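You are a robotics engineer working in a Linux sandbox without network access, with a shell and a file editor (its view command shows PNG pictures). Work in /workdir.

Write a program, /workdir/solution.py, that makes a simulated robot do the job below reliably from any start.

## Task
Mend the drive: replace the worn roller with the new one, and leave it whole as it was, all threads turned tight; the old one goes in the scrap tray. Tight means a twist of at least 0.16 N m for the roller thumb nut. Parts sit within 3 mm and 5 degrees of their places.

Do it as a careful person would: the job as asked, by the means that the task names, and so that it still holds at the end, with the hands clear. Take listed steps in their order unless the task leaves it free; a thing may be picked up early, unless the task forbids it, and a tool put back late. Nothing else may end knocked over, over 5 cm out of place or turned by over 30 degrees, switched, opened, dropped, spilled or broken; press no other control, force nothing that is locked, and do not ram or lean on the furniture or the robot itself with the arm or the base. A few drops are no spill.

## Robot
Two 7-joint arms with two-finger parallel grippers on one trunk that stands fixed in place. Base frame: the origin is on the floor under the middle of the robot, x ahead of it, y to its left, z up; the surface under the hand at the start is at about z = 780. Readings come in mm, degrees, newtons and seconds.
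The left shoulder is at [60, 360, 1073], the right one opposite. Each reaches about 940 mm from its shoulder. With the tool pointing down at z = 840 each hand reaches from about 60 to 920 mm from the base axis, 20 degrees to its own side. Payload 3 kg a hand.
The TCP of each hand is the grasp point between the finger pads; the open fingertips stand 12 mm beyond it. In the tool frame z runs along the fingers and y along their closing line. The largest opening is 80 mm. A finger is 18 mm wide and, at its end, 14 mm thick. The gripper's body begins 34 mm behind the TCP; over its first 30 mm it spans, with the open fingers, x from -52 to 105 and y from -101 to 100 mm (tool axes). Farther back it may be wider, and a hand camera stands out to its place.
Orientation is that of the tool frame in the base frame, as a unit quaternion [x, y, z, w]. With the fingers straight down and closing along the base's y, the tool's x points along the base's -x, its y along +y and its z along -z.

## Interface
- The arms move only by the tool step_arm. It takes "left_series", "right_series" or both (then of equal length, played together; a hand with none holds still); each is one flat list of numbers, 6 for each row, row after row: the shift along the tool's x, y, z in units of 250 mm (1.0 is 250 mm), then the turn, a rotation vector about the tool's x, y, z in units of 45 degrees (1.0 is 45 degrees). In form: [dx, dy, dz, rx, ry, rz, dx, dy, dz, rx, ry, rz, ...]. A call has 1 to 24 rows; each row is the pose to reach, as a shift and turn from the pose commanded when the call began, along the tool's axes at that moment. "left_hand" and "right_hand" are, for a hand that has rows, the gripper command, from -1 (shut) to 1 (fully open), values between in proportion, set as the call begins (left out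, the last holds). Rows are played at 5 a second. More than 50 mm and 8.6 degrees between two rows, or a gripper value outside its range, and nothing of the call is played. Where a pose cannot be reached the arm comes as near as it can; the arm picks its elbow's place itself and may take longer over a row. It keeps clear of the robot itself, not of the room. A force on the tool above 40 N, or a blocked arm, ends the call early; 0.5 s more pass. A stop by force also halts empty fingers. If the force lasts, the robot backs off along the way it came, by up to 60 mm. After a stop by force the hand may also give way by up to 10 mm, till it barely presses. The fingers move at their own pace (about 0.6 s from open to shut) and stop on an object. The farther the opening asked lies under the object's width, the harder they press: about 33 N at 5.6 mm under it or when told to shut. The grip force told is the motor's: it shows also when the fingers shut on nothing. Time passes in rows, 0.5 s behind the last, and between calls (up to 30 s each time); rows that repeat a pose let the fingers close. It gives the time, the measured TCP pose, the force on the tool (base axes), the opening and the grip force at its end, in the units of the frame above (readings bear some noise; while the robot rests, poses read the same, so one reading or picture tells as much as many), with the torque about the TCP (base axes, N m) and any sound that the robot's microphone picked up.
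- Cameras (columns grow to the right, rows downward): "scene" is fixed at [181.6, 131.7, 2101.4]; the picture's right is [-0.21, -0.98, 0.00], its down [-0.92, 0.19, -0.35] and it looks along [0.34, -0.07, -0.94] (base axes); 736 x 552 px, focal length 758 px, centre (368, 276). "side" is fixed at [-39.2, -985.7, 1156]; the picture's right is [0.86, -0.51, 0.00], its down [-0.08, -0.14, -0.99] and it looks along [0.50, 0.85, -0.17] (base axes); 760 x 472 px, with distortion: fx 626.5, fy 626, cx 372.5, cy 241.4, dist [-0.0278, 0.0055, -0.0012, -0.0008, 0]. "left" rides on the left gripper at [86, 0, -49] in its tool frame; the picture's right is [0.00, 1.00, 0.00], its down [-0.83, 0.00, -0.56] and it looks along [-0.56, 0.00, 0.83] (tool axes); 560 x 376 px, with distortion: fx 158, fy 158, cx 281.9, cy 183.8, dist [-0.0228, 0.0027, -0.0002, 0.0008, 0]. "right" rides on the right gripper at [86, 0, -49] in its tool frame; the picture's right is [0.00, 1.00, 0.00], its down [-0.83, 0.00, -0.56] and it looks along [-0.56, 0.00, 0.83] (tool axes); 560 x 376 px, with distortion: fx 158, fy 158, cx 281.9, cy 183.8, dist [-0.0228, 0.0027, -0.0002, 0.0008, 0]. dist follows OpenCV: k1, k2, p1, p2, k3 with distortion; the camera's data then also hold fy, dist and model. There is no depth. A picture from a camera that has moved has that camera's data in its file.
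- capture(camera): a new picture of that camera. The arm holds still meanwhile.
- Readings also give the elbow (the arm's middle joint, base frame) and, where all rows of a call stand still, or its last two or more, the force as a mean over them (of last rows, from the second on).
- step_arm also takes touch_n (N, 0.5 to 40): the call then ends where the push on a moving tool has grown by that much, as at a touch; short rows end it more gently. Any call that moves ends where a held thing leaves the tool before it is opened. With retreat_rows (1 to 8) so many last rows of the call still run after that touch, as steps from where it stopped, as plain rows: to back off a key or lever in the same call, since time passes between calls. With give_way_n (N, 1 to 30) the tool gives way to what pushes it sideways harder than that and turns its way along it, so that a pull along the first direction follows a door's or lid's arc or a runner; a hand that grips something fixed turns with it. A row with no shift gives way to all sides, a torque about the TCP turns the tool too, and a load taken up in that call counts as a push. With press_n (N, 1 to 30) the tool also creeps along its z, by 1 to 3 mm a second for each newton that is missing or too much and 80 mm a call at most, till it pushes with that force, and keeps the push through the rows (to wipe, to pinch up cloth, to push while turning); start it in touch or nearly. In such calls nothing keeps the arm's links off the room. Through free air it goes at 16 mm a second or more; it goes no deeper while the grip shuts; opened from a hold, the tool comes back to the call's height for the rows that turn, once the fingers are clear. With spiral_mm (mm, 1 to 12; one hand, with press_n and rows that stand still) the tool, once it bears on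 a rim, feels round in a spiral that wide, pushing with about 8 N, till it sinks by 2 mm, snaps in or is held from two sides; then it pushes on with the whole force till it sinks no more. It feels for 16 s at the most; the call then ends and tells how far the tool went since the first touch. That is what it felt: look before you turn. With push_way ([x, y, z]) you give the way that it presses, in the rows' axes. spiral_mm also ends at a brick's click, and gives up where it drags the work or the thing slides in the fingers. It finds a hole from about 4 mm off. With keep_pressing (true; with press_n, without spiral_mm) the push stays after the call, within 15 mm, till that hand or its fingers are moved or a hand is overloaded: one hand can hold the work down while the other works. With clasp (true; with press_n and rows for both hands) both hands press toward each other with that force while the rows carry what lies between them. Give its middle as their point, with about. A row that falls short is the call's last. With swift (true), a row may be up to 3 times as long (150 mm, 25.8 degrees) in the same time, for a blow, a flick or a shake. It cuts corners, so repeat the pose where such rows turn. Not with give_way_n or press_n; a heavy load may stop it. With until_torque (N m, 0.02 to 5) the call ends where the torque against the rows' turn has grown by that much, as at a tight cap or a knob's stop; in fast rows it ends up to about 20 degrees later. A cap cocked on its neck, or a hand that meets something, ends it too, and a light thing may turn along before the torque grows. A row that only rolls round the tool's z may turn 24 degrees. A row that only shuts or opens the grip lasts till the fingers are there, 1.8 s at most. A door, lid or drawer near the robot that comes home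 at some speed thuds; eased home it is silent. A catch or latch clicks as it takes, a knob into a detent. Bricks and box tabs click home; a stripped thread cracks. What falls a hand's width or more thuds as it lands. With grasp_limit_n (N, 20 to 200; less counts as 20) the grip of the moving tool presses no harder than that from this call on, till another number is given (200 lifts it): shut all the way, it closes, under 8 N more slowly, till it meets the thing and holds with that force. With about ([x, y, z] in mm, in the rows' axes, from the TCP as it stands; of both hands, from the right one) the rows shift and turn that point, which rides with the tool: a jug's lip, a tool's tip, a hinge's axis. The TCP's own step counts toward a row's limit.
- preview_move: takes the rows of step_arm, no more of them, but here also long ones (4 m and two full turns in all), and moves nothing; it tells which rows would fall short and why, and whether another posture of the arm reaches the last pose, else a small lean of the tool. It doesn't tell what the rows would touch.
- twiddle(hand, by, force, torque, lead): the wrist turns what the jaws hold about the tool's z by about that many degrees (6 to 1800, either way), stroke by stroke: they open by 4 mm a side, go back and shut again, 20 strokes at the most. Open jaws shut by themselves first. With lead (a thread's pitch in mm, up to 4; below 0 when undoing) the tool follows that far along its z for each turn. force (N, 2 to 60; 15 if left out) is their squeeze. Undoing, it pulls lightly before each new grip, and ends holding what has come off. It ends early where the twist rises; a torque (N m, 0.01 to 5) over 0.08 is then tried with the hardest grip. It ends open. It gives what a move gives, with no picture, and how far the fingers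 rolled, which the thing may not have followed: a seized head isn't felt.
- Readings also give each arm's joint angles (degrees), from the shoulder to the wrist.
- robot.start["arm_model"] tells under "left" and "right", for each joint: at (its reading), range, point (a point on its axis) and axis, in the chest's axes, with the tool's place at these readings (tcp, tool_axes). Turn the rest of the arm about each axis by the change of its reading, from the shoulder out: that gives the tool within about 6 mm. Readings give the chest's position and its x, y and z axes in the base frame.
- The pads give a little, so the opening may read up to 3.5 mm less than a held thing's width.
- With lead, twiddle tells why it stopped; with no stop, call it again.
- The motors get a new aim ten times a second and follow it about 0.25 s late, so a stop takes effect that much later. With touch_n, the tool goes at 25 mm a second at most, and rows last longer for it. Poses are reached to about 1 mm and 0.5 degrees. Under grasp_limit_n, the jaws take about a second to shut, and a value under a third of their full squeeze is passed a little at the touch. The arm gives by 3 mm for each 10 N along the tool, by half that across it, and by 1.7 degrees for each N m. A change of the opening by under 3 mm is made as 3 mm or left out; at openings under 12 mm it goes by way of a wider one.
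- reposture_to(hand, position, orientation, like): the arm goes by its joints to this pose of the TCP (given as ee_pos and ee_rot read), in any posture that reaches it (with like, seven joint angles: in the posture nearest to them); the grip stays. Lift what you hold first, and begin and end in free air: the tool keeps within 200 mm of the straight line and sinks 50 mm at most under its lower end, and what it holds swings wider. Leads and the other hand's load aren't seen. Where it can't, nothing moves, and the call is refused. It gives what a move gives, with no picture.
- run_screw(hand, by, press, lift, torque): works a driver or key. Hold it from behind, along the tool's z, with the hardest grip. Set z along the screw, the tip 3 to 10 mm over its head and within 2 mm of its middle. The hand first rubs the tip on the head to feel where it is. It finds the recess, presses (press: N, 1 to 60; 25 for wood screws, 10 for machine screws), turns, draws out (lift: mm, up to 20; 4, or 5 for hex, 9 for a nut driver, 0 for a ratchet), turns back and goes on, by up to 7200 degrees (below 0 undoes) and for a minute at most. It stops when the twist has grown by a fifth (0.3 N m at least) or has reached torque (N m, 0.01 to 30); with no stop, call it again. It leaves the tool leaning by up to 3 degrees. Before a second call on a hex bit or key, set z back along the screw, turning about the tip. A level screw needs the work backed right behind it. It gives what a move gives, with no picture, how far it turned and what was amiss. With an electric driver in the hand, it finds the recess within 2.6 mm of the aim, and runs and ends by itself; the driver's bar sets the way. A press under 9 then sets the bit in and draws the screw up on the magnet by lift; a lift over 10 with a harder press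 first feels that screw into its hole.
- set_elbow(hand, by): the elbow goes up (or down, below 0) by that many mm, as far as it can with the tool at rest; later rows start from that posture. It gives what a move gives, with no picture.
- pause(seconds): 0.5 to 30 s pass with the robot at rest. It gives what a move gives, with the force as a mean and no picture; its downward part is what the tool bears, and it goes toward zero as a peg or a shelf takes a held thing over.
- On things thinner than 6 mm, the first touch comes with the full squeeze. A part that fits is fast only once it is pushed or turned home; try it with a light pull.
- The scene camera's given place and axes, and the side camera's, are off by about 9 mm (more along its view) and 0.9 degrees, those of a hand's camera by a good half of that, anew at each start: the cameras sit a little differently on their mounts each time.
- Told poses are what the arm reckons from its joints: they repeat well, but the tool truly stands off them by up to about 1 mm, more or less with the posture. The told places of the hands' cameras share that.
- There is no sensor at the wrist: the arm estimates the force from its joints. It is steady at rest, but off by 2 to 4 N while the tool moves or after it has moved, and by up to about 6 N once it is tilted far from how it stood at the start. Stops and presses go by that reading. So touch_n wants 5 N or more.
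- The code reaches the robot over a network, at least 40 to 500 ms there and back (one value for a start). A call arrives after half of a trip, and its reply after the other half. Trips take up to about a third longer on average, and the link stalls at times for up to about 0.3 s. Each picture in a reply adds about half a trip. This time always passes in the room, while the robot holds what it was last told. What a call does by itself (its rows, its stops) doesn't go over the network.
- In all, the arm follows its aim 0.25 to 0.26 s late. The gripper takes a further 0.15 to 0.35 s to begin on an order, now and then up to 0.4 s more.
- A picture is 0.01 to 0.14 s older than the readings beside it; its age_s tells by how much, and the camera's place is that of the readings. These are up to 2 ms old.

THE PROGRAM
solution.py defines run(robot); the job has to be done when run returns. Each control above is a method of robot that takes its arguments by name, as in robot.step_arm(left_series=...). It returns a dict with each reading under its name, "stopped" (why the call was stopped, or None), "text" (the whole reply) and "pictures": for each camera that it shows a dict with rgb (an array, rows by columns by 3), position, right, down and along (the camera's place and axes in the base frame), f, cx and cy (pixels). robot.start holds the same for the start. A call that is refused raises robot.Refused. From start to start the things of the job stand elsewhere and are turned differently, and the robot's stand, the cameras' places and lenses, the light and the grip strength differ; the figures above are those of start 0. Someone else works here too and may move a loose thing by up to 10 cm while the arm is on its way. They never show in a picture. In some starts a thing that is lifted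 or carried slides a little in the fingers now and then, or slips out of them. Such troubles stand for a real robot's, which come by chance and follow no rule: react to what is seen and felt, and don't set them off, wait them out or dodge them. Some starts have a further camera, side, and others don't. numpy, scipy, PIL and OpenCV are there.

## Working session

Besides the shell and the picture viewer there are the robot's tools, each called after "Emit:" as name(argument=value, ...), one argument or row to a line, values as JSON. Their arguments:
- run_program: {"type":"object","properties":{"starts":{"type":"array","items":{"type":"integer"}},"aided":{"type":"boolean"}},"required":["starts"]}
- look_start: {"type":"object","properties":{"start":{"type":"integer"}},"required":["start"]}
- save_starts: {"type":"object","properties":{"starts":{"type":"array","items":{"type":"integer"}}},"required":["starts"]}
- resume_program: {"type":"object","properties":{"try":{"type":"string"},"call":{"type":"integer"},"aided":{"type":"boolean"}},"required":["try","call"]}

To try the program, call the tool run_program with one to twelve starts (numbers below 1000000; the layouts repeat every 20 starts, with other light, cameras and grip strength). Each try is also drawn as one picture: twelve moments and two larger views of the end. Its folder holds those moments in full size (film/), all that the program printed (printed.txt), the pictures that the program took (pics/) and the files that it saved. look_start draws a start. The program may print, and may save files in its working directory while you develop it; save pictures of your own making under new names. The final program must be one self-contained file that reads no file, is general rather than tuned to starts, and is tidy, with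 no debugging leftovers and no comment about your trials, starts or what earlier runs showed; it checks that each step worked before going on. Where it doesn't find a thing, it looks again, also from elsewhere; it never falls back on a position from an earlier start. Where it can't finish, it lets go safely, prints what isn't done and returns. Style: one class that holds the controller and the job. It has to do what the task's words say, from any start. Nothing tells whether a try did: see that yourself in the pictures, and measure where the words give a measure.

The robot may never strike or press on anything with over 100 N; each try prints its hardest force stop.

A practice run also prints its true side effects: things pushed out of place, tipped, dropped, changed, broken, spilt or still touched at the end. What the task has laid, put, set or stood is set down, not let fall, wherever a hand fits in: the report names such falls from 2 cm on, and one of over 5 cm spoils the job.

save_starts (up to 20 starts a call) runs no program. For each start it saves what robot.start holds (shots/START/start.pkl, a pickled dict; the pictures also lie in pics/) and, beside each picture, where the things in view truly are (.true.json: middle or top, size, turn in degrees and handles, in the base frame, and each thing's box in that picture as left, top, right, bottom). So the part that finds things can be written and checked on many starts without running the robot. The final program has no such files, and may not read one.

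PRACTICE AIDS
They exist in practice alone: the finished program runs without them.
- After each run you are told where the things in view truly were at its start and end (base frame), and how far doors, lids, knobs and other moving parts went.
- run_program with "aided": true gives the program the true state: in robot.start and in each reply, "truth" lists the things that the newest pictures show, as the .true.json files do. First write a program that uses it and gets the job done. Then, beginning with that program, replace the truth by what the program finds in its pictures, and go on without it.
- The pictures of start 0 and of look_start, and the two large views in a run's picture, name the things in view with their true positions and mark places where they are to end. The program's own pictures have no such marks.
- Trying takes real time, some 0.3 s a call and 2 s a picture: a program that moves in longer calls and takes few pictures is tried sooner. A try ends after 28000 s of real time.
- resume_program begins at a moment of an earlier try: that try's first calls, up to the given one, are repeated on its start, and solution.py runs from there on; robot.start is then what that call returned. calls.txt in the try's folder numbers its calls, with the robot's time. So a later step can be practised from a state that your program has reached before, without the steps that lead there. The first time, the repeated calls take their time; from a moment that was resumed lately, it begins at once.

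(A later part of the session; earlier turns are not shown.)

```bash
cd /workdir && sed -n 520,1100p core.py
```

```text
        """The best find among guesses that are each tried leaning every way."""
        chance, finds = np.random.default_rng(0), [self.measure(views, part, guess) for guess in guesses]
        for guess, lean in product(guesses, np.linspace(10, 90, 30)):
            hinge = spin(chance.uniform(0, 360))[:3, 0] if is_round(part) else guess[:3, chance.integers(2)] * chance.choice([-1, 1])
            finds.append(self.measure(views, part, moved(guess, chance.normal(0, 2.5, 3), lean * hinge), (8, 6, 4, 3, 2, 2, 1.5)))
        for _ in range(25):
            pose, _ = max(finds, key=second)
            finds.append(self.measure(views, part, moved(pose, chance.normal(0, 3, 3), chance.normal(0, 10, 3))))
        return max(finds, key=second)

    def glance(self, views, part, place):
        """Poses of a part on a wide stretch round a place, with their evidence, the best first."""
        guesses = self.search(views, part, place, (210, 340), 2.5) + [frame(place)]
        return sorted((self.measure(views, part, guess) for guess in guesses), key=second, reverse=True)

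    def inspect(self, part, pose, hand, is_thorough):
        """Look closely at a place. A part that doesn't lie flat has to show the same from another side too."""
        for _ in range(3):
            self.use(hand or self.choose_hand(pose))
            facing = self.jaw_heading(part, self.hand) if self.is_on_shaft(pose) else 0
            views = [self.look(pose[:3, 3], facing, ahead) for ahead in (0, 70)]
            guesses = self.search(views, part, pose[:3, 3], (120, 160), 2) + [pose]
            expected, (pose, evidence) = pose, max((self.measure(views, part, guess) for guess in guesses), key=second)
            is_plain = self.lies_flat(part, pose) and evidence > part.proof
            if not is_plain and part is not TRAY and (is_thorough or evidence > 0.7 * part.proof):
                pose, evidence = self.tumble(views, part, guesses if is_thorough else [pose])
            self.note("seen", part, pose, evidence)
            if evidence < 0.8 * part.proof:
                return None
            if apart(pose, expected) < 30:
                if not is_plain:
                    views = [self.look(pose[:3, 3], facing - 80 * SIDE[self.hand], ahead) for ahead in (70, 0)] + views
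                    pose, evidence = max(self.measure(views, part, pose), self.measure(views, part, pose, (8, 6, 4, 3, 2, 1.5)), key=second)
                    self.note("again", part, pose, evidence)
                return (pose, views) if evidence > part.proof else None
        return None

    def places_to_look(self, part):
        """Where the part was last, then what looks like it from high over the bench; then all that more thoroughly."""
        places = [self.where[part.name]] if part.name in self.where else []
        yield from ((place, False) for place in places)
        for turn in (0, -80):
            for x, y in ((40, -60), (60, -300), (60, 200)):
                station = self.drive @ frame((x, y, 0))
                self.use(self.choose_hand(station))
                views = [self.look(station[:3, 3], turn * SIDE[self.hand], ahead, 240) for ahead in (-30, 70)]
                for pose, evidence in self.glance(views, part, station[:3, 3])[:2]:
                    self.note("far", part, pose, evidence)
                    if evidence > 0.4 * part.proof:
                        places.append(pose)
                    if evidence > 0.9 * part.proof:
                        yield pose, False
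            while places:
                yield places.pop(0), True

    def locate(self, part, hand=None):
        """Find a part and measure it from close by. Returns its pose and the pictures."""
        for pose, is_thorough in self.places_to_look(part):
            found = self.inspect(part, pose, hand, is_thorough)
            if found:
                self.where[part.name] = found[0]
                return found
        raise GaveUp(f"the {part.name} was not found")

    def find_drive(self):
        """The rough pose of the fitted keeper: the yellow bar in the first pictures, or from over the bench."""
        def bars(view, place, span):
            grid = mesh(place[0] + np.arange(-span, span, 3), place[1] + np.arange(-1.6 * span, 1.6 * span, 3))
            return self.scan([view], KEEPER, grid, [(self.bench + KEEPER.seat, True)])

        def likeness(view, bar):
            nut = moved(bar, (NUT.seat - KEEPER.seat) * UP)
            return self.shows_colour([view], KEEPER, bar) * (0.1 + self.shows_colour([view], NUT, nut))

        def overviews():
            yield at_start
            for x, y in ((620, 0), (560, -250), (620, 220), (480, 0)):
                yield [self.look((x, y), 0, 0, 330)]

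        at_start = [self.view_of(self.state["pictures"][hand], hand) for hand in SIDE]
        self.hand = "left"
        self.stand_by()
        self.hand = "right"
        for views in overviews():
            found = [(likeness(view, bar), bar) for view in views for bar in bars(view, (640, 0), 280)]
            for _, bar in sorted(found, key=first, reverse=True)[:2]:
                view = self.look(bar[:3, 3], 0, 30, 310)
                score, bar = max([(likeness(view, near), near) for near in bars(view, bar[:3, 3], 100)] + [(0, bar)], key=first)
                self.note("bar", KEEPER, bar, score)
                if score > 0.25:
                    return bar
        raise GaveUp("the drive was not found")

    # Room for the gripper

    def obstacles(self, part):
        """Points on the tops of the drive, the tray's rim and the loose parts other than the given one."""
        def top(pose, x0, x1, y0, y1, z):
            x, y = np.meshgrid(np.linspace(x0, x1, int(x1 - x0) // 5 + 2), np.linspace(y0, y1, int(y1 - y0) // 5 + 2))
            return apply(pose, np.c_[x.ravel(), y.ravel(), np.full(x.size, z)])

        points = [top(self.drive, *box) for box in DRIVE]
        points += [top(self.drive, BACK + z / 4, BACK + z / 4, -200, 450, z) for z in (10, 40, 70, 100)]
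        points += [placed(other.outline, self.where[other.name])[:, 0] for other in PARTS if other is not part and other.name in self.where]
        return np.concatenate(points)

    def clearance(self, tool, opening, points):
        """Least distance from the gripper, as it comes down to this pose, to the points."""
        local = apply(inv(tool), points)
        local[:, 1] = np.abs(local[:, 1])
        inner = opening / 2
        solids = ((-9, 9, inner, inner + 14, FINGERTIP), (-11, 11, inner, inner + 22, -12),
                  (-11, 11, inner, inner + 32, -22), (-52, 105, 0, 101, -34))
        least = np.inf
        for x0, x1, y0, y1, z in solids:
            beyond = np.c_[np.maximum(x0 - local[:, 0], local[:, 0] - x1), np.maximum(y0 - local[:, 1], local[:, 1] - y1), local[:, 2] - z]
            distance = np.linalg.norm(np.maximum(beyond, 0), axis=1) + np.minimum(beyond.max(axis=1), 0)
            least = min(least, distance.min())
        return least

    def merit(self, tool, opening, points):
        """How good a tool pose is: clear of things, within reach, upright and not rolled far."""
        roll = -SIDE[self.hand] * wrap(heading(tool), -SIDE[self.hand] * 70)
        body = apply(tool, [(x, y, -34) for x in (-52, 105) for y in (-101, 101)])[:, 2].min() - self.bench - 4
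        room = min(self.clearance(tool, opening, points), body, 9)
        return (room + 8 * min(room - 1, 0) - 0.5 * max(self.stretch(tool) - REACH, 0)
                - 0.25 * lean_of(tool) - abs(roll) / 90 - max(-85 - roll, roll - 190, 0))

    def grips(self, part, pose):
        """Ways to hold a part with the jaws closing level: upright tool pose, the part's width there, and a cost."""
        if self.is_fitted(part, pose):
            facing = self.jaw_heading(part, self.hand)
            turns = [facing if is_round(part) else wrap(heading(pose) + 90, facing, 180)]
        else:
            along = np.degrees(np.arctan2(pose[1, 1], pose[0, 1]))
            turns = range(0, 360, 10) if is_round(part) else (along, along + 180)
        slides = (0,) if is_round(part) or self.is_fitted(part, pose) else (0, -20, 20, -38, 38)
        for turn, slide in product(turns, slides):
            slant = abs(spin(turn)[:3, 1] @ pose[:3, 2])
            width = part.size[0] * np.sqrt(1 - min(slant, 1) ** 2) + part.size[2] * slant
            if slant < 0.55 or slant > 0.94:
                yield frame(apply(pose, (0, slide, 0)), turn * UP) @ DOWN, width, 8 * min(slant, np.sqrt(1.001 - slant ** 2)) + 0.1 * abs(slide)

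    def plan_grip(self, part, pose):
        """The best tool pose to take a part, the opening and the part's width. Grips that have missed count for less."""
        points, plans = self.obstacles(part), []
        gaps = [part.gap] if self.is_fitted(part, pose) else (8, 3)
        rises = [part.rise] if lean_of(pose) < 1 else (4, 8)
        for (upright, width, cost), lean, rise in product(self.grips(part, pose), (0, -8, -16, 8, 16), rises):
            tool = moved(upright @ frame(turn=(0, lean, 0)), (rise + 9 * abs(np.sin(np.radians(lean)))) * UP)
            tool = at_height(tool, max(tool[2, 3], self.bench + FINGERTIP + 0.5))
            missed = sum(apart(tool, miss) < 6 and abs(wrap(heading(tool) - heading(miss), 0, 180)) < 25 for miss in self.misses)
            for gap in gaps:
                merit = self.merit(tool, width + 2 * gap, points) + 0.3 * gap - cost - 0.3 * rise - 10 * missed
                plans.append((merit, tool, width + 2 * gap, width))
        if not plans:
            raise GaveUp(f"the {part.name} lies so that the jaws cannot take it")
        return max(plans, key=first)[1:]

    def jaw_heading(self, part, hand):
        """On the drive the jaws close across the keeper, and along it for the round parts."""
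        return heading(self.drive) + (-90 * SIDE[hand] if part is KEEPER else 0)

    def plan_rest(self, part, place):
        """The best tool pose to rest the held part on a place, as level as the hand can hold it."""
        points, plans = self.obstacles(part), []
        for turn, most in product((0, 180) if part is KEEPER else range(0, 360, 10), (30, 20)):
            tool = place @ spin(turn) @ inv(self.grasp)
            slant = -tilt(tool) * max(1 - most / max(lean_of(tool), 1), 0)
            pose = moved(place @ spin(turn), 0, slant)
            sunk = place[2, 3] - part.size[2] / 2 - placed(part.outline, pose)[:, 0, 2].min()
            tool = moved(pose, max(sunk, 0) * UP) @ inv(self.grasp)
            plans.append((self.merit(tool, self.width + 8, points) - 0.4 * lean_of(pose), tool))
        return max(plans, key=first)[1]

    def free_spot(self, part, views):
        """A pose for a part on bare bench beside the drive, within the reach of the right hand."""
        grid = mesh(np.arange(-160, 220, 2.0), np.arange(-460, 460, 2.0))
        spots = apply(self.drive, grid)
        home = self.drive @ frame((20, 220 * SIDE[self.hand], 0))
        views = [*views, self.look(home[:3, 3], 0, 40, 220)]
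        bare = np.max([self.sample(self.colour_map(view, "bench"), self.project(view, spots)) for view in views], axis=0) > 0.5
        bare = cv2.morphologyEx(bare.astype(np.uint8), cv2.MORPH_CLOSE, np.ones((2, 2), np.uint8))
        bare[self.floor(spots) > self.bench] = 0
        room = 2 * cv2.distanceTransform(np.pad(bare, 1), cv2.DIST_L2, 5)[1:-1, 1:-1]
        if part is KEEPER:
            room = cv2.erode(room, np.ones((1, 41), np.uint8))
        cost = np.hypot(grid[..., 0] - 10, 0.6 * (grid[..., 1] + 190)) + 8 * np.maximum(50 - room, 0)
        cost += 5 * np.maximum((190 if part is KEEPER else 150) - np.hypot(0.8 * grid[..., 0], grid[..., 1]), 0)
        cost += 5 * np.maximum(grid[..., 0] - BACK + 110, 0)
        for hand in {"right", self.hand}:
            cost += 5 * np.maximum(np.linalg.norm(spots + 220 * UP - self.shoulder(hand), axis=-1) - REACH + 10, 0)
        cost[room < 28] = np.inf
        if np.isinf(cost.min()):
            raise GaveUp(f"there is no free place on the bench for the {part.name}")
        return self.drive @ frame(grid[np.unravel_index(np.argmin(cost), cost.shape)] + part.size[2] / 2 * UP)

    # Handling parts

    def seat(self, part):
        return self.seats.get(WORN.name if part is NEW else part.name, self.drive @ frame(part.seat * UP))

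    def is_on_shaft(self, pose):
        return apart(pose, self.drive) < 4 and pose[2, 3] < self.bench + STUD_TOP + 6

    def is_fitted(self, part, pose):
        askew = 0 if is_round(part) else max(abs(wrap(heading(pose) - heading(self.drive), 0, 180)), lean_of(pose))
        return apart(pose, self.drive) < 2.5 and abs(pose[2, 3] - self.bench - part.seat) < (2 if part is NUT else 3) and askew < 3

    def is_in_tray(self, pose):
        return TRAY.name in self.where and (np.abs(apply(inv(self.where[TRAY.name]), pose[:3, 3])) < [46, 51, 14]).all()

    def holds(self):
        return abs(self.reading("grip_width") - self.width) < 3 and self.reading("grip_force") > 8

    def let_go(self):
        """Open a little and draw the hand up. A part that was held is to be sought where it left the hand."""
        if self.held:
            self.where[self.held.name] = self.tool() @ self.grasp
            self.jaws(self.width + 2 * self.held.gap + 1)
        elif self.reading("grip_force") > 8:
            self.jaws(self.reading("grip_width") + 8)
        self.held = None
        self.rise()

    def pick(self, part, pose, views):
        """Take a part, and note how it sits in the jaws. Returns whether it is held."""
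        tool, opening, width = self.plan_grip(part, pose)
        self.note("plan", part, tool, opening)
        self.misses.append(tool)
        hover = moved(tool, (part.size[2] + 10) * UP)
        is_cramped = self.clearance(hover, opening, self.obstacles(part)) < 6
        if self.travel(hover) or self.move(hover, step=25, opening=opening, **({"touch_n": 10} if is_cramped else {})):
            return False
        lean_spread = 0.01 if lean_of(pose) < 1 else 3
        view = self.snap(opening)
        seen, support = self.fit([views[-1], view], part, pose, (3, 0.4 if self.lies_flat(part, pose) else 3, lean_spread, 3))
        self.note("hover", part, seen, support)
        if apart(seen, pose) > 3 or (lean_of(pose) < 30 and self.shows_colour([view], part, seen) < 0.2):
            self.note("moved", part, seen, self.shows_colour([view], part, seen))
            return False
        is_turned = not is_round(part) and lean_of(pose) < 1
        tool = moved(tool, seen[:3, 3] - pose[:3, 3], is_turned * wrap(heading(seen) - heading(pose)) * UP)
        if not self.move(tool, step=5, touch_n=10):
            self.settle(tool, 0.7)
        if self.tool()[2, 3] > tool[2, 3] + 3.5:
            return False
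        self.jaws(0)
        self.width = self.reading("grip_width")
        if not -5 - lean_of(pose) / 5 < self.width - width < 2 + lean_of(pose) / 5 or self.width < 4:
            return False
        self.trust_reading(1.0)
        held, support = self.fit([self.snap()], part, seen, (1.5, 0.05, lean_spread, 3))
        self.note("held", part, held, support)
        if self.is_fitted(part, seen) and self.hand == "right":
            self.seats.setdefault(part.name, at_height(seen, self.bench + part.seat))
        self.held, self.grasp = part, inv(self.tool()) @ (held if held[2, 2] >= 0 else held @ DOWN)
        self.misses.pop()
        return True

    def over(self, tool):
        """A tool pose at the height for carrying: clear over the stud near the drive, and lower over the bench."""
        return at_height(tool, self.bench + np.interp(apart(tool, self.drive), (125, 190), (TRAVEL, LOW_TRAVEL)))

    def lift(self):
        """Draw the held part up, gently while it is on the drive. Returns whether it came."""
        aim = self.aim[self.hand]
        options = {"step": 5, "touch_n": 18} if apart(aim, self.drive) < 110 else {"step": 25}
        return not self.move(self.over(aim), **options) and self.holds()

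    def carry(self, tool):
        """Take the held part over to a tool pose. To and from the shaft it crosses the drive in one straight stroke."""
        start = self.aim[self.hand]
        inner, outer = sorted((start, tool), key=lambda pose: apart(pose, self.drive))
        if apart(inner, self.drive) < 60:
            gate = moved(inner, (outer[:3, 3] - inner[:3, 3]) * min(120 / max(apart(inner, outer), 1), 1))
            route = [self.over(start), at_height(gate, self.bench + TRAVEL), self.over(tool)]
        else:
            route = [at_height(pose, self.bench + TRAVEL) for pose in (start, tool)]
        return not self.move(*route) and self.holds()

    def lower(self, tool):
        """Bring the held part down to a tool pose, and on till it rests."""
        if not self.move(moved(tool, 20 * UP), step=25):
            self.move(moved(tool, -10 * UP), step=2.5, touch_n=7)

    def set_down(self, place):
        tool = self.plan_rest(self.held, place)
        if self.carry(tool):
            self.lower(tool)

    def in_hand(self):
        """The pose of the held part, which may have slid down in the jaws."""
        view, expected = self.snap(), self.tool() @ self.grasp
        fits = [self.fit([view], self.held, moved(expected, -slid * UP), (0.5, 3, 1, 1)) for slid in (-4, 0, 4, 8)]
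        pose, support = max(fits, key=second)
        self.note("in hand", self.held, pose, support)
        return pose

    def put_on_shaft(self):
        """Thread the held part on the shaft and lower it to its seat, or the nut to the start of its thread."""
        part = self.held
        goal = moved(self.seat(part), (THREAD_LENGTH if part is NUT else 0) * UP)
        turn = self.jaw_heading(part, self.hand) - heading(goal @ inv(self.grasp))
        tool = goal @ spin(180 * round(turn / 180) if part is KEEPER else turn) @ inv(self.grasp)
        if not self.carry(tool):
            return False
        self.settle(self.over(tool))
        self.move(moved(tool, -3 * UP), step=3, touch_n=8)
        for _ in range(4):
            if not self.holds():
                return False
            if self.in_hand()[2, 3] < goal[2, 3] + 2.5:
                return True
            self.play([self.aim[self.hand]] * 3, press_n=10, spiral_mm=3)
            self.note("spiral")
        return self.holds() and self.in_hand()[2, 3] < goal[2, 3] + 2.5

    # The thumb nut

    def turn_nut(self, angle, **options):
        """One round of strokes on the nut. Returns why it stopped, or ''."""
        self.state = self.robot.twiddle(hand=self.hand, by=angle, lead=float(np.sign(angle) * PITCH), force=25, **options)
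        self.aim[self.hand] = self.tool()
        self.note("twiddle")
        return self.state["stopped"] or ""

    def square_up(self, facing=None):
        """Bring the open jaws upright and central round the nut. Returns whether the nut is on the stud."""
        seat, view = self.seat(NUT), self.snap()
        fits = [self.fit([view], NUT, moved(seat, up * UP), (0.3, 2, 0.01, 1)) for up in (0, 2.5, 5, THREAD_LENGTH)]
        pose, support = max(fits, key=second)
        self.note("stud", NUT, pose, support)
        if support < 0.35:
            return False
        height = np.clip(pose[2, 3], seat[2, 3], seat[2, 3] + THREAD_LENGTH) + NUT.rise
        goal = frame((*seat[:2, 3], height), (heading(self.tool()) if facing is None else facing) * UP) @ DOWN
        if self.move(goal, step=10):
            return False
        self.settle(goal, 0.6)
        return True

    def unscrew(self):
        """Turn the gripped nut off its thread. Returns whether it has come off and is held."""
        for _ in range(6):
            if "come off" in self.turn_nut(-720):
                self.grasp = frame(NUT.rise * UP) @ DOWN
                return self.holds()
            if not self.square_up():
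                break
        return False

    def twists(self, count):
        """The torque about the stud after each of some small turns in the tightening sense."""
        for _ in range(count):
            self.play([self.aim[self.hand] @ spin(5)] * 3)
            yield self.reading("moment")[2]

    def is_tight(self):
        """Turn the nut on in a firm grip, and compare the twist with that of the same turn with open jaws."""
        if not self.square_up(40):
            return False
        idle = np.mean(list(self.twists(5))[1:])
        self.square_up(40)
        self.jaws(0)
        felt = [0.0]
        if self.holds():
            for twist in self.twists(12):
                felt.append(twist - idle)
                if min(felt[-2:]) > TIGHTEN_TO:
                    break
        self.jaws(NUT.size[0] + 2 * NUT.gap)
        self.note("twist %.2f %s" % (idle, np.round(felt, 2)))
        return min(felt[-2:]) > TIGHTEN_TO or np.mean(felt[-6:]) > TIGHT + 0.04

    def screw_on(self):
        """Run the nut down its thread. Returns whether it is tight."""
        for _ in range(7):
            stopped = self.turn_nut(720, torque=TIGHTEN_TO)
            if "torque" in stopped and self.is_tight():
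                return True
            if not self.square_up():
                break
        return False

    # The job

    def note(self, *args):
        pass

    def survey(self):
        """Find the drive, and learn on it the bench's height and how both cameras sit."""
        keeper = self.find_drive()
        self.use("right")
        keeper, views = self.learn_camera(keeper)
        self.drive = moved(keeper, -KEEPER.seat * UP)
        for part in (NUT, KEEPER, SPACER, WORN):
            self.where[part.name] = self.seat(part)
        for part in (NEW, TRAY):
            pose, evidence = self.glance(views[:3], part, keeper[:3, 3])[0]
            if evidence > 0.7 * part.proof:
                self.where[part.name] = pose
        self.use("left")
        self.learn_camera(keeper)

    def learn_camera(self, first_guess):
        """Look at the keeper from several sides, ever closer. The right hand also feels its height."""
        side, is_first = SIDE[self.hand], self.hand == "right"
        looks = [(0, 30, 240), (-90, 30, 220), (-40, 40, 160), (-90, 0, 125), (0, 70, 125), (70, 0, 125), (0, 0, 125)]
        for attempt in range(3):
            self.mount[self.hand], keeper, views = np.zeros(6), first_guess, []
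            for turn, ahead, height in looks:
                views.append(self.look(keeper[:3, 3], side * (turn - 15 * attempt), ahead, height))
                keeper, support = self.calibrate(views, keeper, *((6, 0.5) if is_first else (0.5, 0.01)))
                self.note("calibrated", KEEPER, keeper, support)
            if is_first and support > 0.4:
                keeper = at_height(keeper, self.touch_nut(keeper[:3, 3]) - NUT.size[2] - KEEPER.size[2] / 2)
            keeper, support = self.calibrate(views, keeper, 2, 0.01)
            self.note("calibrated", KEEPER, keeper, support)
            if support > 0.62 and (is_first or apart(keeper, first_guess) < 3.5):
                return keeper, views
        raise GaveUp("the drive could not be measured")

    def touch_nut(self, place):
        """Height of the nut's top, felt with the shut fingers."""
        over = frame((*place[:2], self.bench + 125)) @ DOWN
        self.travel(over)
        self.jaws(0)
        if not self.move(moved(over, -35 * UP), step=2, touch_n=7):
            raise GaveUp("the thumb nut was not felt")
        self.move(moved(self.tool(), -3 * UP), step=1.5)
        top = self.tool()[2, 3] - FINGERTIP
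        self.move(over)
        return top

    def choose_hand(self, *places):
        """The hand that reaches all the places; the right one if both do."""
        need = {hand: max(self.stretch(frame(place[:3, 3]) @ DOWN, hand) for place in places) for hand in SIDE}
        return self.hand if self.held else "right" if need["right"] < max(REACH, need["left"]) else "left"

    def park(self, part, pose, views):
        """Move a part to a free place on the bench."""
        spot = self.free_spot(part, views)
        if self.pick(part, pose, views):
            is_free = part is not NUT or not self.is_on_shaft(pose) or self.unscrew()
            if is_free and self.lift():
                self.set_down(spot)
        self.let_go()

    def take_off(self, part):
        """Move a part from the drive to the bench."""
        for _ in range(TRIES):
            pose, views = self.locate(part)
            if pose[2, 3] < self.bench + 22 and not self.is_in_tray(pose):
                return
            self.park(part, pose, views)
        raise GaveUp(f"the {part.name} could not be taken off")

    def scrap(self, part):
        """Lay a part in the scrap tray."""
        for _ in range(TRIES):
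            tray, _ = self.locate(TRAY)
            pose, views = self.locate(part, self.choose_hand(tray, self.where[part.name]))
            if self.is_in_tray(pose):
                return
            inside = frame((TRAY_FLOOR + (part.size[2] - TRAY.size[2]) / 2) * UP)
            if self.pick(part, pose, views) and self.lift() and self.carry(self.plan_rest(part, tray @ inside)):
                seen, evidence = self.measure([self.snap()], TRAY, tray)
                self.note("tray", TRAY, seen, evidence)
                if evidence > 0.7 * TRAY.proof and apart(seen, tray) < 4:
                    self.lower(self.plan_rest(part, tray @ inside))
                else:
                    self.set_down(self.locate(TRAY)[0] @ inside)
            self.let_go()
        raise GaveUp(f"the {part.name} could not be laid in the tray")

    def fit_on(self, part):
        """Put a part in its place on the shaft, and the nut tight."""
        is_done = part is not NUT
        for _ in range(TRIES):
            pose, views = self.locate(part)
            if is_done and self.is_fitted(part, pose):
                return
            if pose[2, 2] < -0.99:
                raise GaveUp("the thumb nut lies upside down")
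            if part is NUT and self.is_on_shaft(pose) and lean_of(pose) < 4 and pose[2, 3] < self.seat(NUT)[2, 3] + THREAD_LENGTH + 2:
                is_done = self.pick(part, pose, views) and self.screw_on()
            elif self.hand == "left" or lean_of(pose) > 1:
                self.park(part, pose, views)
            elif self.pick(part, pose, views) and self.lift():
                if self.put_on_shaft():
                    is_done = part is not NUT or self.screw_on()
                elif self.holds() and self.lift():
                    self.set_down(self.free_spot(part, views))
            self.let_go()
        raise GaveUp(f"the {part.name} could not be fitted")

    def withdraw(self):
        """Rest whatever is still held, and take the hands away."""
        if self.held and self.holds() and self.lift():
            try:
                self.set_down(self.free_spot(self.held, []))
            except GaveUp:
                self.move(at_height(self.aim[self.hand], self.bench), step=3, touch_n=7)
        self.let_go()
        self.stand_by()

    def run(self):
        steps = [("find the drive", self.survey)]
        steps += [(f"take off the {part.name}", partial(self.take_off, part)) for part in (NUT, KEEPER, SPACER)]
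        steps += [("lay the worn roller in the scrap tray", partial(self.scrap, WORN))]
        steps += [(f"fit the {part.name}", partial(self.fit_on, part)) for part in (NEW, SPACER, KEEPER, NUT)]
        try:
            while steps:
                steps[0][1]()
                steps.pop(0)
            print("The new roller is fitted, the thumb nut is tight and the worn roller lies in the scrap tray.")
        except (GaveUp, self.robot.Refused) as trouble:
            print(f"Stopped: {trouble}. Not done: {'; '.join(name for name, _ in steps)}.")
        self.withdraw()


def run(robot):
    RollerJob(robot).run()
```

```bash
cd /workdir && cat build.py dev/aid.py summ.py && python build.py && nproc && ls runs | tail
```

```text
import sys
src=open('core.py').read()
open('jobmod.py','w').write(src)
if '\ndef run(robot)' in src: src=src[:src.index('\ndef run(robot)')]
extra=open(sys.argv[1]).read() if len(sys.argv)>1 else ''
open('solution.py','w').write(src+'\n'+open('dev/aid.py').read()+extra)

import pickle, time
np.set_printoptions(suppress=True)
TN = {'thumb nut': 'roller thumb nut', 'keeper': 'roller keeper', 'spacer': 'roller spacer'}
class Dbg(RollerJob):
    def __init__(self, robot):
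        super().__init__(robot); self.log = []; self.truth = {}; self.eat(robot.start); self.fresh = set()
    def eat(self, rep):
        self.fresh = set()
        for t in rep.get('truth', []) or []:
            if 'centre' in t: self.truth[t['name']] = t; self.fresh.add(t['name'])
    def snap(self, opening=None):
        self.play([self.aim[self.hand]], opening)
        rep = self.robot.capture(camera=self.hand); self.eat(rep)
        p = rep['pictures'][self.hand]
        self.log.append(dict(pic=p, hand=self.hand, state={k: v for k, v in self.state.items() if k not in ('pictures', 'truth', 'arm_model')}, truth=dict(self.truth), fresh=set(self.fresh), mount={h: m.copy() for h, m in self.mount.items()}, drive=self.drive.copy(), where=dict(self.where), grasp=self.grasp, notes=[]))
        return self.view_of(p, self.hand)
    def true(self, part):
        return self.truth.get(TN.get(part.name, part.name))
    def play(self, poses, opening=None, **o):
        r = super().play(poses, opening, **o)
        if r and 'as much as was asked' not in r:
            m = ' '.join(map(str, ('   STOP t=%.0f' % self.state['time_s'], self.hand, self.reading('ee_pos'), self.reading('grip_width'), r[:110]))); print(m); open('notes.txt','a').write(m+'\n')
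        return r
    def note(self, tag, part=None, pose=None, support=None):
        s = '%4.0f #%d %s %s' % (self.state['time_s'], len(self.log)-1, self.hand[0], tag)
        if part is not None:
            t = self.true(part)
            s += ' %s %s h%.1f t%.1f q%.2f' % (part.name, pose[:3, 3].round(1), heading(pose), lean_of(pose), support)
            if t: s += ' | true %s %s %s' % (np.round(t['centre']).astype(int), t['yaw'], t['tilt'])
            if self.log: self.log[-1]['notes'].append((tag, part.name, pose, support))
        s += ' | tcp %s w%.1f' % (self.reading('ee_pos'), self.reading('grip_width'))
        if tag == 'calibrated': s += ' mount %s' % self.mount[self.hand].round(2)
        if tag in ('spiral', 'twiddle'): s += ' ' + str([l for l in self.state['text'].split('\n') if not l.startswith(('left', 'right', 'chest', 'time_s', 'stops so'))])[:260]
        open('notes.txt','a').write(s+'\n')
#AIDED
def run(robot):
    job = Dbg(robot)
    try:
        job.run()
    finally:
        pickle.dump(job.log, open('log.pkl', 'wb'))
import sys,re,glob,numpy as np,collections
def summ(d,verbose=True):
    lines=open(d+'/notes.txt').read().split('\n'); ev=collections.defaultdict(list); out=[]; picks=collections.Counter()
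    for l in lines:
        m=re.match(r'\s*(\d+) #(\d+) (\w) (seen|again|far|hover|held|in hand|stud|tray|moved|plan) ([a-z ]+) \[(.*?)\] h(\S+) t(\S+) q(\S+)(?: \| true \[(.*?)\] (\S+) (\S+))?',l)
        if not m:
            if 'STOP' in l or 'twist ' in l or 'spiral' in l: out.append(re.sub(r'; the commanded.*','',l)[:170])
            continue
        tag,part=m[4],m[5]; p=np.array(m[6].split(),float); q=float(m[9])
        if tag=='plan': picks[part]+=1; continue
        err=p-np.array(m[10].split(),float) if m[10] else np.zeros(3)
        if tag=='seen': ev[part].append(q)
        bad=np.linalg.norm(err[:2])>1.6 or abs(err[2])>1.8 or tag in('far','moved') or float(m[8])>3 or (m[12] and float(m[12])>3)
        if bad: out.append(l.split(' | tcp')[0][:150])
    print('==',d,'picks',dict(picks)); print('   evidence',{k:(min(v),max(v)) for k,v in ev.items()})
    for l in out[:int(sys.argv[2]) if len(sys.argv)>2 else 25]: print(l)
for d in sorted(glob.glob(f'runs/{sys.argv[1]}*')): summ(d)
2
007_start1
008_start2
009_start1
010_start0
011_start12
011_start18
011_start3
012_start13
012_start16
012_start4
```

Emit:
run_program(
  starts=[5,6,7],
  aided=true,
)

```text
start 5: the program ran to its end; ended at 867 s after 357 calls; force stops 0; side effects: none; picture: runs/013_start5/film.png
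truly, at the start (base frame, mm): new roller middle [743.0, -226.0, 787.0], turned 114.0 degrees; roller keeper middle [701.0, -50.0, 856.0], turned -90.0 degrees; roller thumb nut middle [701.0, -50.0, 869.0], turned -90.0 degrees; worn roller middle [701.0, -50.0, 837.0], turned -90.0 degrees; scrap tray top [690.0, 135.0, 784.0], turned -90.0 degrees; scrap tray middle [690.0, 135.0, 793.0], turned -90.0 degrees; cross screwdriver middle [680.0, 335.0, 795.0], turned -77.0 degrees
truly, at the end (base frame, mm): new roller middle [701.0, -50.0, 837.0], turned 64.0 degrees; roller keeper middle [701.0, -50.0, 856.0], turned -90.0 degrees; roller thumb nut middle [701.0, -50.0, 869.0], turned -89.0 degrees; worn roller middle [690.0, 135.0, 791.0], turned -90.0 degrees; scrap tray top [690.0, 134.0, 784.0], turned -90.0 degrees; cross screwdriver middle [680.0, 335.0, 795.0], turned -77.0 degrees
truly, parts that move: circuit breaker lever turns from 0 (shut) to 50 (open) degrees: -0 at the start, -0 to -0 on the way, -0 at the end
   STOP t=566 right [701.4, -50.3, 857.5] 22.8 stopped in row 3 (right hand): it sank and bears again, or is held from two sides; the commanded pose is now t
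The new roller is fitted, the thumb nut is tight and the worn roller lies in the scrap tray.

start 6: the program ran to its end; ended at 778 s after 342 calls; force stops 0; side effects: none; picture: runs/013_start6/film.png
truly, at the start (base frame, mm): new roller middle [632.0, -283.0, 787.0], turned 70.0 degrees; roller keeper middle [601.0, -100.0, 856.0], turned -90.0 degrees; roller thumb nut middle [601.0, -100.0, 869.0], turned -90.0 degrees; worn roller middle [601.0, -100.0, 837.0], turned -90.0 degrees; scrap tray top [590.0, 85.0, 784.0], turned -90.0 degrees; cross screwdriver middle [580.0, 285.0, 795.0], turned -77.0 degrees; hook-up wire middle [828.0, -313.0, 781.0]; scrap tray middle [590.0, 85.0, 793.0], turned -90.0 degrees; insulating tape middle [774.0, 133.0, 789.0], turned -111.0 degrees; pliers middle [809.0, 321.0, 788.0], turned -108.0 degrees; bit case middle [880.0, -495.0, 794.0], turned -85.0 degrees
truly, at the end (base frame, mm): new roller middle [601.0, -100.0, 837.0], turned 70.0 degrees; roller spacer middle [601.0, -100.0, 848.0], turned -50.0 degrees; roller keeper middle [601.0, -100.0, 856.0], turned -90.0 degrees; roller thumb nut middle [601.0, -100.0, 869.0], turned 89.0 degrees; worn roller middle [590.0, 84.0, 791.0], turned -90.0 degrees; scrap tray top [591.0, 85.0, 784.0], turned -90.0 degrees; cross screwdriver middle [580.0, 285.0, 795.0], turned -77.0 degrees
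truly, parts that move: circuit breaker lever turns from 0 (shut) to 50 (open) degrees: -0 at the start, -0 to -0 on the way, -0 at the end
   STOP t=501 right [600.0, -100.7, 857.0] 22.8 stopped in row 3 (right hand): it sank and bears again, or is held from two sides; the commanded pose is now t
The new roller is fitted, the thumb nut is tight and the worn roller lies in the scrap tray.

start 7: the program ran to its end; ended at 848 s after 387 calls; force stops 0; side effects: none; picture: runs/013_start7/film.png
truly, at the start (base frame, mm): new roller middle [649.0, -177.0, 787.0], turned -122.0 degrees; roller spacer middle [701.0, 50.0, 848.0], turned -90.0 degrees; roller keeper middle [701.0, 50.0, 856.0], turned -90.0 degrees; roller thumb nut middle [701.0, 50.0, 869.0], turned -90.0 degrees; worn roller middle [701.0, 50.0, 837.0], turned -90.0 degrees; scrap tray top [690.0, 235.0, 784.0], turned -90.0 degrees; scrap tray middle [690.0, 235.0, 793.0], turned -90.0 degrees; cross screwdriver middle [680.0, 435.0, 795.0], turned -77.0 degrees; hook-up wire middle [928.0, -164.0, 781.0]
truly, at the end (base frame, mm): new roller middle [701.0, 50.0, 837.0], turned -122.0 degrees; roller spacer middle [701.0, 50.0, 848.0], turned -80.0 degrees; roller keeper middle [700.0, 50.0, 856.0], turned -90.0 degrees; roller thumb nut middle [701.0, 50.0, 869.0], turned -99.0 degrees; worn roller middle [690.0, 234.0, 791.0], turned -90.0 degrees; scrap tray top [691.0, 235.0, 784.0], turned -90.0 degrees; cross screwdriver middle [680.0, 435.0, 795.0], turned -77.0 degrees; scrap tray middle [691.0, 235.0, 793.0], turned -90.0 degrees
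truly, parts that move: circuit breaker lever turns from 0 (shut) to 50 (open) degrees: -0 at the start, -0 to -0 on the way, -0 at the end
   STOP t=322 right [709.7, -117.1, 862.3] 0.0 stopped in row 24 (right hand): the held thing left the tool; the commanded pose is now the measured one
   STOP t=354 right [700.9, 50.0, 901.4] 4.7 stopped in row 8 (right hand): the held thing left the tool; the commanded pose is now the measured one
The new roller is fitted, the thumb nut is tight and the worn roller lies in the scrap tray.
```

```bash
cd /workdir && python summ.py 013 && cat runs/013_start7/notes.txt | cut -c1-200 | sed -n 20,120p
```

```text
== runs/013_start5 picks {'thumb nut': 2, 'keeper': 2, 'spacer': 2, 'worn roller': 1, 'new roller': 1}
   evidence {'thumb nut': (0.66, 0.92), 'keeper': (0.85, 0.94), 'spacer': (0.67, 0.93), 'scrap tray': (0.86, 0.88), 'worn roller': (0.52, 0.63), 'new roller': (0.69, 0.87)}
   STOP t=566 right [701.4, -50.3, 857.5] 22.8 stopped in row 3 (right hand): it sank and bears again, or is held from two sides
 566 #61 r spiral | tcp [701.4, -50.3, 857.5] w22.8 ['the right tool went since the first touch: [-0.1, 0.1, -12.5]', 'stopped in row 3 (right hand): it sank and bears ag
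 832 #79 r twiddle | tcp [701.6, -50.5, 875.5] w47.9 ['fingers rolled: 2.0', 'strokes: 2', 'stopped: the twist at the wrist rose to the torque asked for']
 853 #81 r twist 0.07 [0.   0.22 0.51 0.4 ] | tcp [701.3, -50.3, 876.3] w47.9
== runs/013_start6 picks {'thumb nut': 2, 'keeper': 2, 'spacer': 2, 'worn roller': 1, 'new roller': 1}
   evidence {'thumb nut': (0.71, 0.88), 'keeper': (0.8, 0.92), 'spacer': (0.6, 0.91), 'scrap tray': (0.83, 0.83), 'worn roller': (0.56, 0.65), 'new roller': (0.63, 0.85)}
   STOP t=501 right [600.0, -100.7, 857.0] 22.8 stopped in row 3 (right hand): it sank and bears again, or is held from two sides
 501 #60 r spiral | tcp [600.0, -100.7, 857.0] w22.8 ['the right tool went since the first touch: [-0.8, -0.7, 0.0]', 'stopped in row 3 (right hand): it sank and bears ag
 747 #77 r twiddle | tcp [601.0, -99.4, 876.5] w49.0 ['fingers rolled: 677.0', 'strokes: 7', 'stopped: the twist at the wrist rose to the torque asked for']
 766 #79 r twist 0.01 [0.   0.24 0.48 0.5 ] | tcp [600.5, -100.7, 875.3] w47.8
== runs/013_start7 picks {'thumb nut': 2, 'keeper': 4, 'spacer': 2, 'worn roller': 1, 'new roller': 1}
   evidence {'thumb nut': (0.67, 0.81), 'keeper': (0.74, 0.89), 'spacer': (0.61, 0.82), 'scrap tray': (0.87, 0.88), 'worn roller': (0.64, 0.72), 'new roller': (0.68, 0.84)}
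 162 #20 r stud thumb nut [700.6  49.8 872.9] h-0.0 t0.0 q0.83 | true [701  50 871] -92.0 0
   STOP t=322 right [709.7, -117.1, 862.3] 0.0 stopped in row 24 (right hand): the held thing left the tool
   STOP t=354 right [700.9, 50.0, 901.4] 4.7 stopped in row 8 (right hand): the held thing left the tool
 554 #68 r seen spacer [701.6  50.3 848.9] h-40.0 t32.7 q0.65 | true [702  50 848] -80.0 0
 574 #73 r hover keeper [ 718.4 -210.9  785.3] h-0.0 t0.0 q0.47 | true [ 666 -202  784] -88.0 0
 574 #73 r moved keeper [ 718.4 -210.9  785.3] h-0.0 t0.0 q0.00 | true [ 666 -202  784] -88.0 0
 814 #89 r twiddle | tcp [700.8, 49.5, 876.6] w48.1 ['fingers rolled: 678.0', 'strokes: 6', 'stopped: the twist at the wrist rose to the torque asked for']
 835 #91 r twist 0.10 [0.   0.3  0.19 0.25 0.47 0.26] | tcp [700.2, 50.0, 875.9] w47.8
  93 #18 r hover thumb nut [700.7  49.8 869.5] h-0.0 t0.0 q0.76 | true [701  50 869] -90.0 0 | tcp [701.1, 50.6, 903.0] w47.8
  98 #19 r held thumb nut [701.   50.2 869.5] h-0.0 t0.0 q0.87 | true [701  50 869] -90.0 0 | tcp [701.2, 50.2, 876.0] w31.2
 161 #19 r twiddle | tcp [701.0, 50.1, 879.2] w48.6 ['fingers rolled: -720.0', 'strokes: 6']
 162 #20 r stud thumb nut [700.6  49.8 872.9] h-0.0 t0.0 q0.83 | true [701  50 871] -92.0 0 | tcp [701.0, 50.1, 879.2] w48.6
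 227 #20 r twiddle | tcp [700.7, 50.3, 882.4] w48.6 ['fingers rolled: -720.0', 'strokes: 5']
 228 #21 r stud thumb nut [700.6  49.8 875.2] h-0.0 t0.0 q0.82 | true [701  50 874] -92.0 0 | tcp [700.7, 50.3, 882.3] w48.6
 294 #21 r twiddle | tcp [700.1, 50.1, 885.6] w48.4 ['fingers rolled: -720.0', 'strokes: 5']
 295 #22 r stud thumb nut [700.6  49.8 877.7] h-0.0 t0.0 q0.82 | true [701  50 876] -93.0 0 | tcp [700.1, 50.1, 885.6] w48.4
 315 #22 r twiddle | tcp [700.9, 49.2, 889.3] w31.5 ['fingers rolled: -240.0', 'strokes: 2', 'stopped: it has come off its thread and is still held']
   STOP t=322 right [709.7, -117.1, 862.3] 0.0 stopped in row 24 (right hand): the held thing left the tool; the commanded pose is now the measured one
 330 #24 r seen thumb nut [ 729.  -114.9  789.4] h0.0 t0.0 q0.80 | true [ 729 -115  788] -24.0 0 | tcp [779.4, -116.7, 903.4] w80.1
 337 #26 r seen keeper [700.6  49.6 857.2] h-0.1 t0.0 q0.80 | true [701  50 856] -90.0 0 | tcp [692.2, 113.8, 903.2] w80.1
 342 #27 r plan keeper [700.6  49.6 865.7] h89.9 t0.0 q44.00 | true [701  50 856] -90.0 0 | tcp [761.9, -169.7, 1000.8] w80.1
 347 #28 r hover keeper [700.7  49.5 857.3] h-0.0 t0.0 q0.81 | true [701  50 856] -90.0 0 | tcp [700.6, 50.2, 883.5] w43.9
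 352 #29 r held keeper [700.7  49.1 857.3] h-0.0 t0.0 q0.78 | true [701  50 856] -90.0 0 | tcp [701.2, 49.5, 865.5] w29.4
   STOP t=354 right [700.9, 50.0, 901.4] 4.7 stopped in row 8 (right hand): the held thing left the tool; the commanded pose is now the measured one
 363 #31 r seen keeper [700.3  50.  857. ] h-0.0 t0.0 q0.74 | true [700  50 856] -90.0 0 | tcp [745.8, 35.6, 902.3] w80.1
 368 #32 r plan keeper [700.3  50.  865.5] h90.0 t0.0 q44.00 | true [700  50 856] -90.0 0 | tcp [760.6, -170.3, 1000.1] w80.1
 374 #33 r hover keeper [700.1  49.9 857.4] h-0.1 t0.0 q0.78 | true [700  50 856] -90.0 0 | tcp [699.8, 49.7, 883.2] w43.9
 378 #34 r held keeper [700.1  48.9 857.4] h-0.1 t0.0 q0.76 | true [700  50 856] -90.0 0 | tcp [700.4, 49.7, 866.4] w29.1
 396 #36 r seen keeper [ 718.7 -211.   785.1] h0.0 t0.0 q0.88 | true [ 718 -211  784] -90.0 0 | tcp [789.4, -211.3, 902.9] w80.1
 404 #38 r seen spacer [700.8  50.2 848.8] h-0.0 t0.0 q0.61 | true [701  50 848] -90.0 0 | tcp [745.3, 35.2, 902.6] w80.1
 407 #39 r plan spacer [700.8  50.2 858.8] h-0.0 t8.0 q38.00 | true [701  50 848] -90.0 0 | tcp [761.2, -169.8, 1000.5] w80.1
 411 #40 r hover spacer [700.9  50.1 848.8] h-0.0 t0.0 q0.66 | true [701  50 848] -90.0 0 | tcp [700.6, 49.6, 876.1] w37.7
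 415 #41 r held spacer [701.1  51.2 848.8] h-0.0 t0.0 q0.63 | true [701  50 848] -90.0 0 | tcp [701.2, 50.2, 858.9] w22.9
 434 #43 r seen spacer [ 675.  -118.6  784.9] h49.8 t0.0 q0.82 | true [ 675 -118  784] -40.0 0 | tcp [744.2, -115.9, 902.8] w79.8
 444 #45 l seen scrap tray [689.6 234.8 793.2] h0.1 t0.0 q0.87 | true [690 235 793] -90.0 0 | tcp [758.7, 235.9, 902.6] w80.1
 449 #47 l seen worn roller [700.5  50.2 837.8] h-0.0 t0.0 q0.64 | true [701  50 837] -90.0 0 | tcp [770.3, 48.8, 903.1] w80.1
 449 #47 l plan worn roller [700.5  50.2 845.8] h-0.0 t0.0 q46.00 | true [701  50 837] -90.0 0 | tcp [770.3, 48.8, 903.1] w80.1
 454 #48 l hover worn roller [700.6  50.2 837.8] h-0.0 t0.0 q0.63 | true [701  50 837] -90.0 0 | tcp [700.8, 50.2, 869.7] w46.0
 458 #49 l held worn roller [700.9  50.3 837.8] h-0.0 t0.0 q0.50 | true [701  50 837] -90.0 0 | tcp [700.9, 49.9, 846.0] w39.5
 464 #50 l tray scrap tray [689.  235.2 793.3] h0.1 t0.0 q0.65 | true [690 235 793] -90.0 0 | tcp [690.7, 234.3, 847.3] w39.5
 476 #52 l seen scrap tray [690.1 234.6 793.4] h0.0 t0.0 q0.88 | true [691 235 793] -90.0 0 | tcp [759.6, 235.3, 903.3] w79.6
 482 #54 l seen worn roller [689.9 234.  791.7] h-0.0 t0.0 q0.72 | true [690 234 791] -90.0 0 | tcp [760.4, 234.6, 903.0] w79.6
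 493 #56 r seen new roller [ 649.7 -176.5  787.7] h0.0 t0.0 q0.84 | true [ 649 -177  787] -122.0 0 | tcp [719.1, -167.8, 902.9] w79.8
 493 #56 r plan new roller [ 649.7 -176.5  795.7] h-0.0 t0.0 q56.00 | true [ 649 -177  787] -122.0 0 | tcp [719.1, -167.8, 902.9] w79.8
 497 #57 r hover new roller [ 649.9 -176.3  787.4] h0.0 t0.0 q0.82 | true [ 649 -177  787] -122.0 0 | tcp [649.6, -176.8, 819.8] w55.6
 503 #58 r held new roller [ 650.3 -176.1  787.4] h0.0 t0.0 q0.71 | true [ 649 -176  787] -122.0 0 | tcp [649.4, -176.0, 795.0] w38.7
 512 #59 r in hand new roller [701.7  49.8 837.3] h-0.1 t0.3 q0.61 | true [701  50 837] -123.0 0 | tcp [700.8, 49.8, 845.0] w38.7
 521 #61 r seen new roller [700.8  50.  837.7] h0.0 t0.0 q0.68 | true [701  50 837] -123.0 0 | tcp [745.7, 34.7, 903.4] w80.1
 526 #63 r seen spacer [ 675.3 -118.4  785. ] h-0.0 t0.0 q0.82 | true [ 675 -118  784] -40.0 0 | tcp [744.9, -118.6, 903.4] w80.1
 526 #63 r plan spacer [ 675.3 -118.4  793.7] h40.0 t0.0 q40.00 | true [ 675 -118  784] -40.0 0 | tcp [744.9, -118.6, 903.4] w80.1
 531 #64 r hover spacer [ 675.1 -118.3  785.1] h-0.0 t0.0 q0.87 | true [ 675 -118  784] -40.0 0 | tcp [675.6, -118.3, 811.7] w40.0
 535 #65 r held spacer [ 674.7 -118.   785. ] h-0.0 t0.0 q0.81 | true [ 675 -118  784] -40.0 0 | tcp [675.2, -117.6, 793.6] w22.9
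 546 #66 r in hand spacer [701.   50.4 849.2] h-39.9 t0.4 q0.67 | true [702  50 848] -80.0 0 | tcp [701.5, 50.4, 857.5] w22.9
 554 #68 r seen spacer [701.6  50.3 848.9] h-40.0 t32.7 q0.65 | true [702  50 848] -80.0 0 | tcp [745.1, 35.3, 902.9] w79.8
 561 #70 r again spacer [701.4  50.2 849. ] h-40.8 t0.0 q0.64 | true [702  50 848] -80.0 0 | tcp [701.8, 50.6, 902.8] w79.8
 567 #72 r seen keeper [ 718.5 -210.9  785.3] h0.0 t0.0 q0.85 | true [ 718 -211  784] -90.0 0 | tcp [788.5, -211.0, 902.2] w79.8
 567 #72 r plan keeper [ 718.5 -210.9  793.8] h90.0 t0.0 q46.00 | true [ 718 -211  784] -90.0 0 | tcp [788.5, -211.0, 902.2] w79.8
 574 #73 r hover keeper [ 718.4 -210.9  785.3] h-0.0 t0.0 q0.47 | true [ 666 -202  784] -88.0 0 | tcp [718.3, -211.0, 811.7] w45.8
 574 #73 r moved keeper [ 718.4 -210.9  785.3] h-0.0 t0.0 q0.00 | true [ 666 -202  784] -88.0 0 | tcp [718.3, -211.0, 811.7] w45.8
 582 #75 r seen keeper [ 666.  -201.9  784.7] h2.0 t0.0 q0.89 | true [ 666 -202  784] -88.0 0 | tcp [788.9, -210.9, 903.2] w79.8
 587 #77 r seen keeper [ 665.4 -202.   785.1] h2.0 t0.0 q0.89 | true [ 666 -202  784] -88.0 0 | tcp [735.7, -202.0, 903.1] w79.8
 587 #77 r plan keeper [ 665.4 -202.   793.6] h92.0 t0.0 q46.00 | true [ 666 -202  784] -88.0 0 | tcp [735.7, -202.0, 903.1] w79.8
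 593 #78 r hover keeper [ 665.5 -201.9  785.4] h2.0 t0.0 q0.96 | true [ 666 -202  784] -88.0 0 | tcp [665.4, -202.1, 811.4] w45.8
 598 #79 r held keeper [ 665.2 -201.9  785.4] h1.9 t0.0 q0.96 | true [ 665 -202  784] -88.0 0 | tcp [665.3, -201.5, 793.7] w29.4
 608 #80 r in hand keeper [700.2  49.4 857.2] h-0.0 t0.0 q0.76 | true [700  50 856] -90.0 0 | tcp [700.3, 50.0, 865.8] w29.4
 615 #82 r seen keeper [700.2  49.8 857.2] h-0.1 t0.0 q0.80 | true [700  50 856] -90.0 0 | tcp [693.4, 114.0, 902.8] w80.1
 622 #84 r seen thumb nut [ 729.4 -114.7  789.3] h0.0 t0.0 q0.81 | true [ 729 -115  788] -24.0 0 | tcp [798.7, -114.9, 902.6] w80.1
 622 #84 r plan thumb nut [ 729.4 -114.7  795.8] h70.0 t0.0 q48.00 | true [ 729 -115  788] -24.0 0 | tcp [798.7, -114.9, 902.6] w80.1
 628 #85 r hover thumb nut [ 729.4 -114.8  789.2] h0.0 t0.0 q0.92 | true [ 729 -115  788] -24.0 0 | tcp [728.8, -114.7, 823.1] w48.1
 633 #86 r held thumb nut [ 729.4 -114.7  789.2] h0.0 t0.0 q0.88 | true [ 729 -115  789] -24.0 0 | tcp [729.3, -114.4, 795.2] w31.2
 641 #87 r in hand thumb nut [700.3  50.1 877.4] h-69.9 t0.3 q0.84 | true [701  50 876] -99.0 0 | tcp [700.7, 50.0, 883.3] w30.9
 693 #87 r twiddle | tcp [700.8, 50.2, 880.3] w48.1 ['fingers rolled: 720.0', 'strokes: 5']
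 694 #88 r stud thumb nut [700.6  50.  875. ] h-0.0 t0.0 q0.80 | true [701  50 874] -101.0 0 | tcp [700.8, 50.2, 880.3] w48.1
 750 #88 r twiddle | tcp [700.8, 50.1, 880.3] w47.8 ['fingers rolled: 720.0', 'strokes: 5']
 751 #89 r stud thumb nut [700.6  50.  872.2] h-0.0 t0.0 q0.85 | true [701  50 871] -102.0 0 | tcp [700.8, 50.2, 880.3] w47.8
 814 #89 r twiddle | tcp [700.8, 49.5, 876.6] w48.1 ['fingers rolled: 678.0', 'strokes: 6', 'stopped: the twist at the wrist rose to the torque asked for']
 815 #90 r stud thumb nut [700.6  49.7 869.7] h-0.0 t0.0 q0.81 | true [701  50 869] -96.0 0 | tcp [700.7, 49.6, 876.6] w48.1
 824 #91 r stud thumb nut [700.5  49.9 869.8] h-0.0 t0.0 q0.85 | true [701  50 869] -96.0 0 | tcp [700.6, 49.9, 876.0] w48.1
 835 #91 r twist 0.10 [0.   0.3  0.19 0.25 0.47 0.26] | tcp [700.2, 50.0, 875.9] w47.8
 842 #93 r seen thumb nut [700.8  50.2 869.5] h-54.7 t0.0 q0.67 | true [701  50 869] -99.0 0 | tcp [745.3, 35.9, 903.0] w79.8
```

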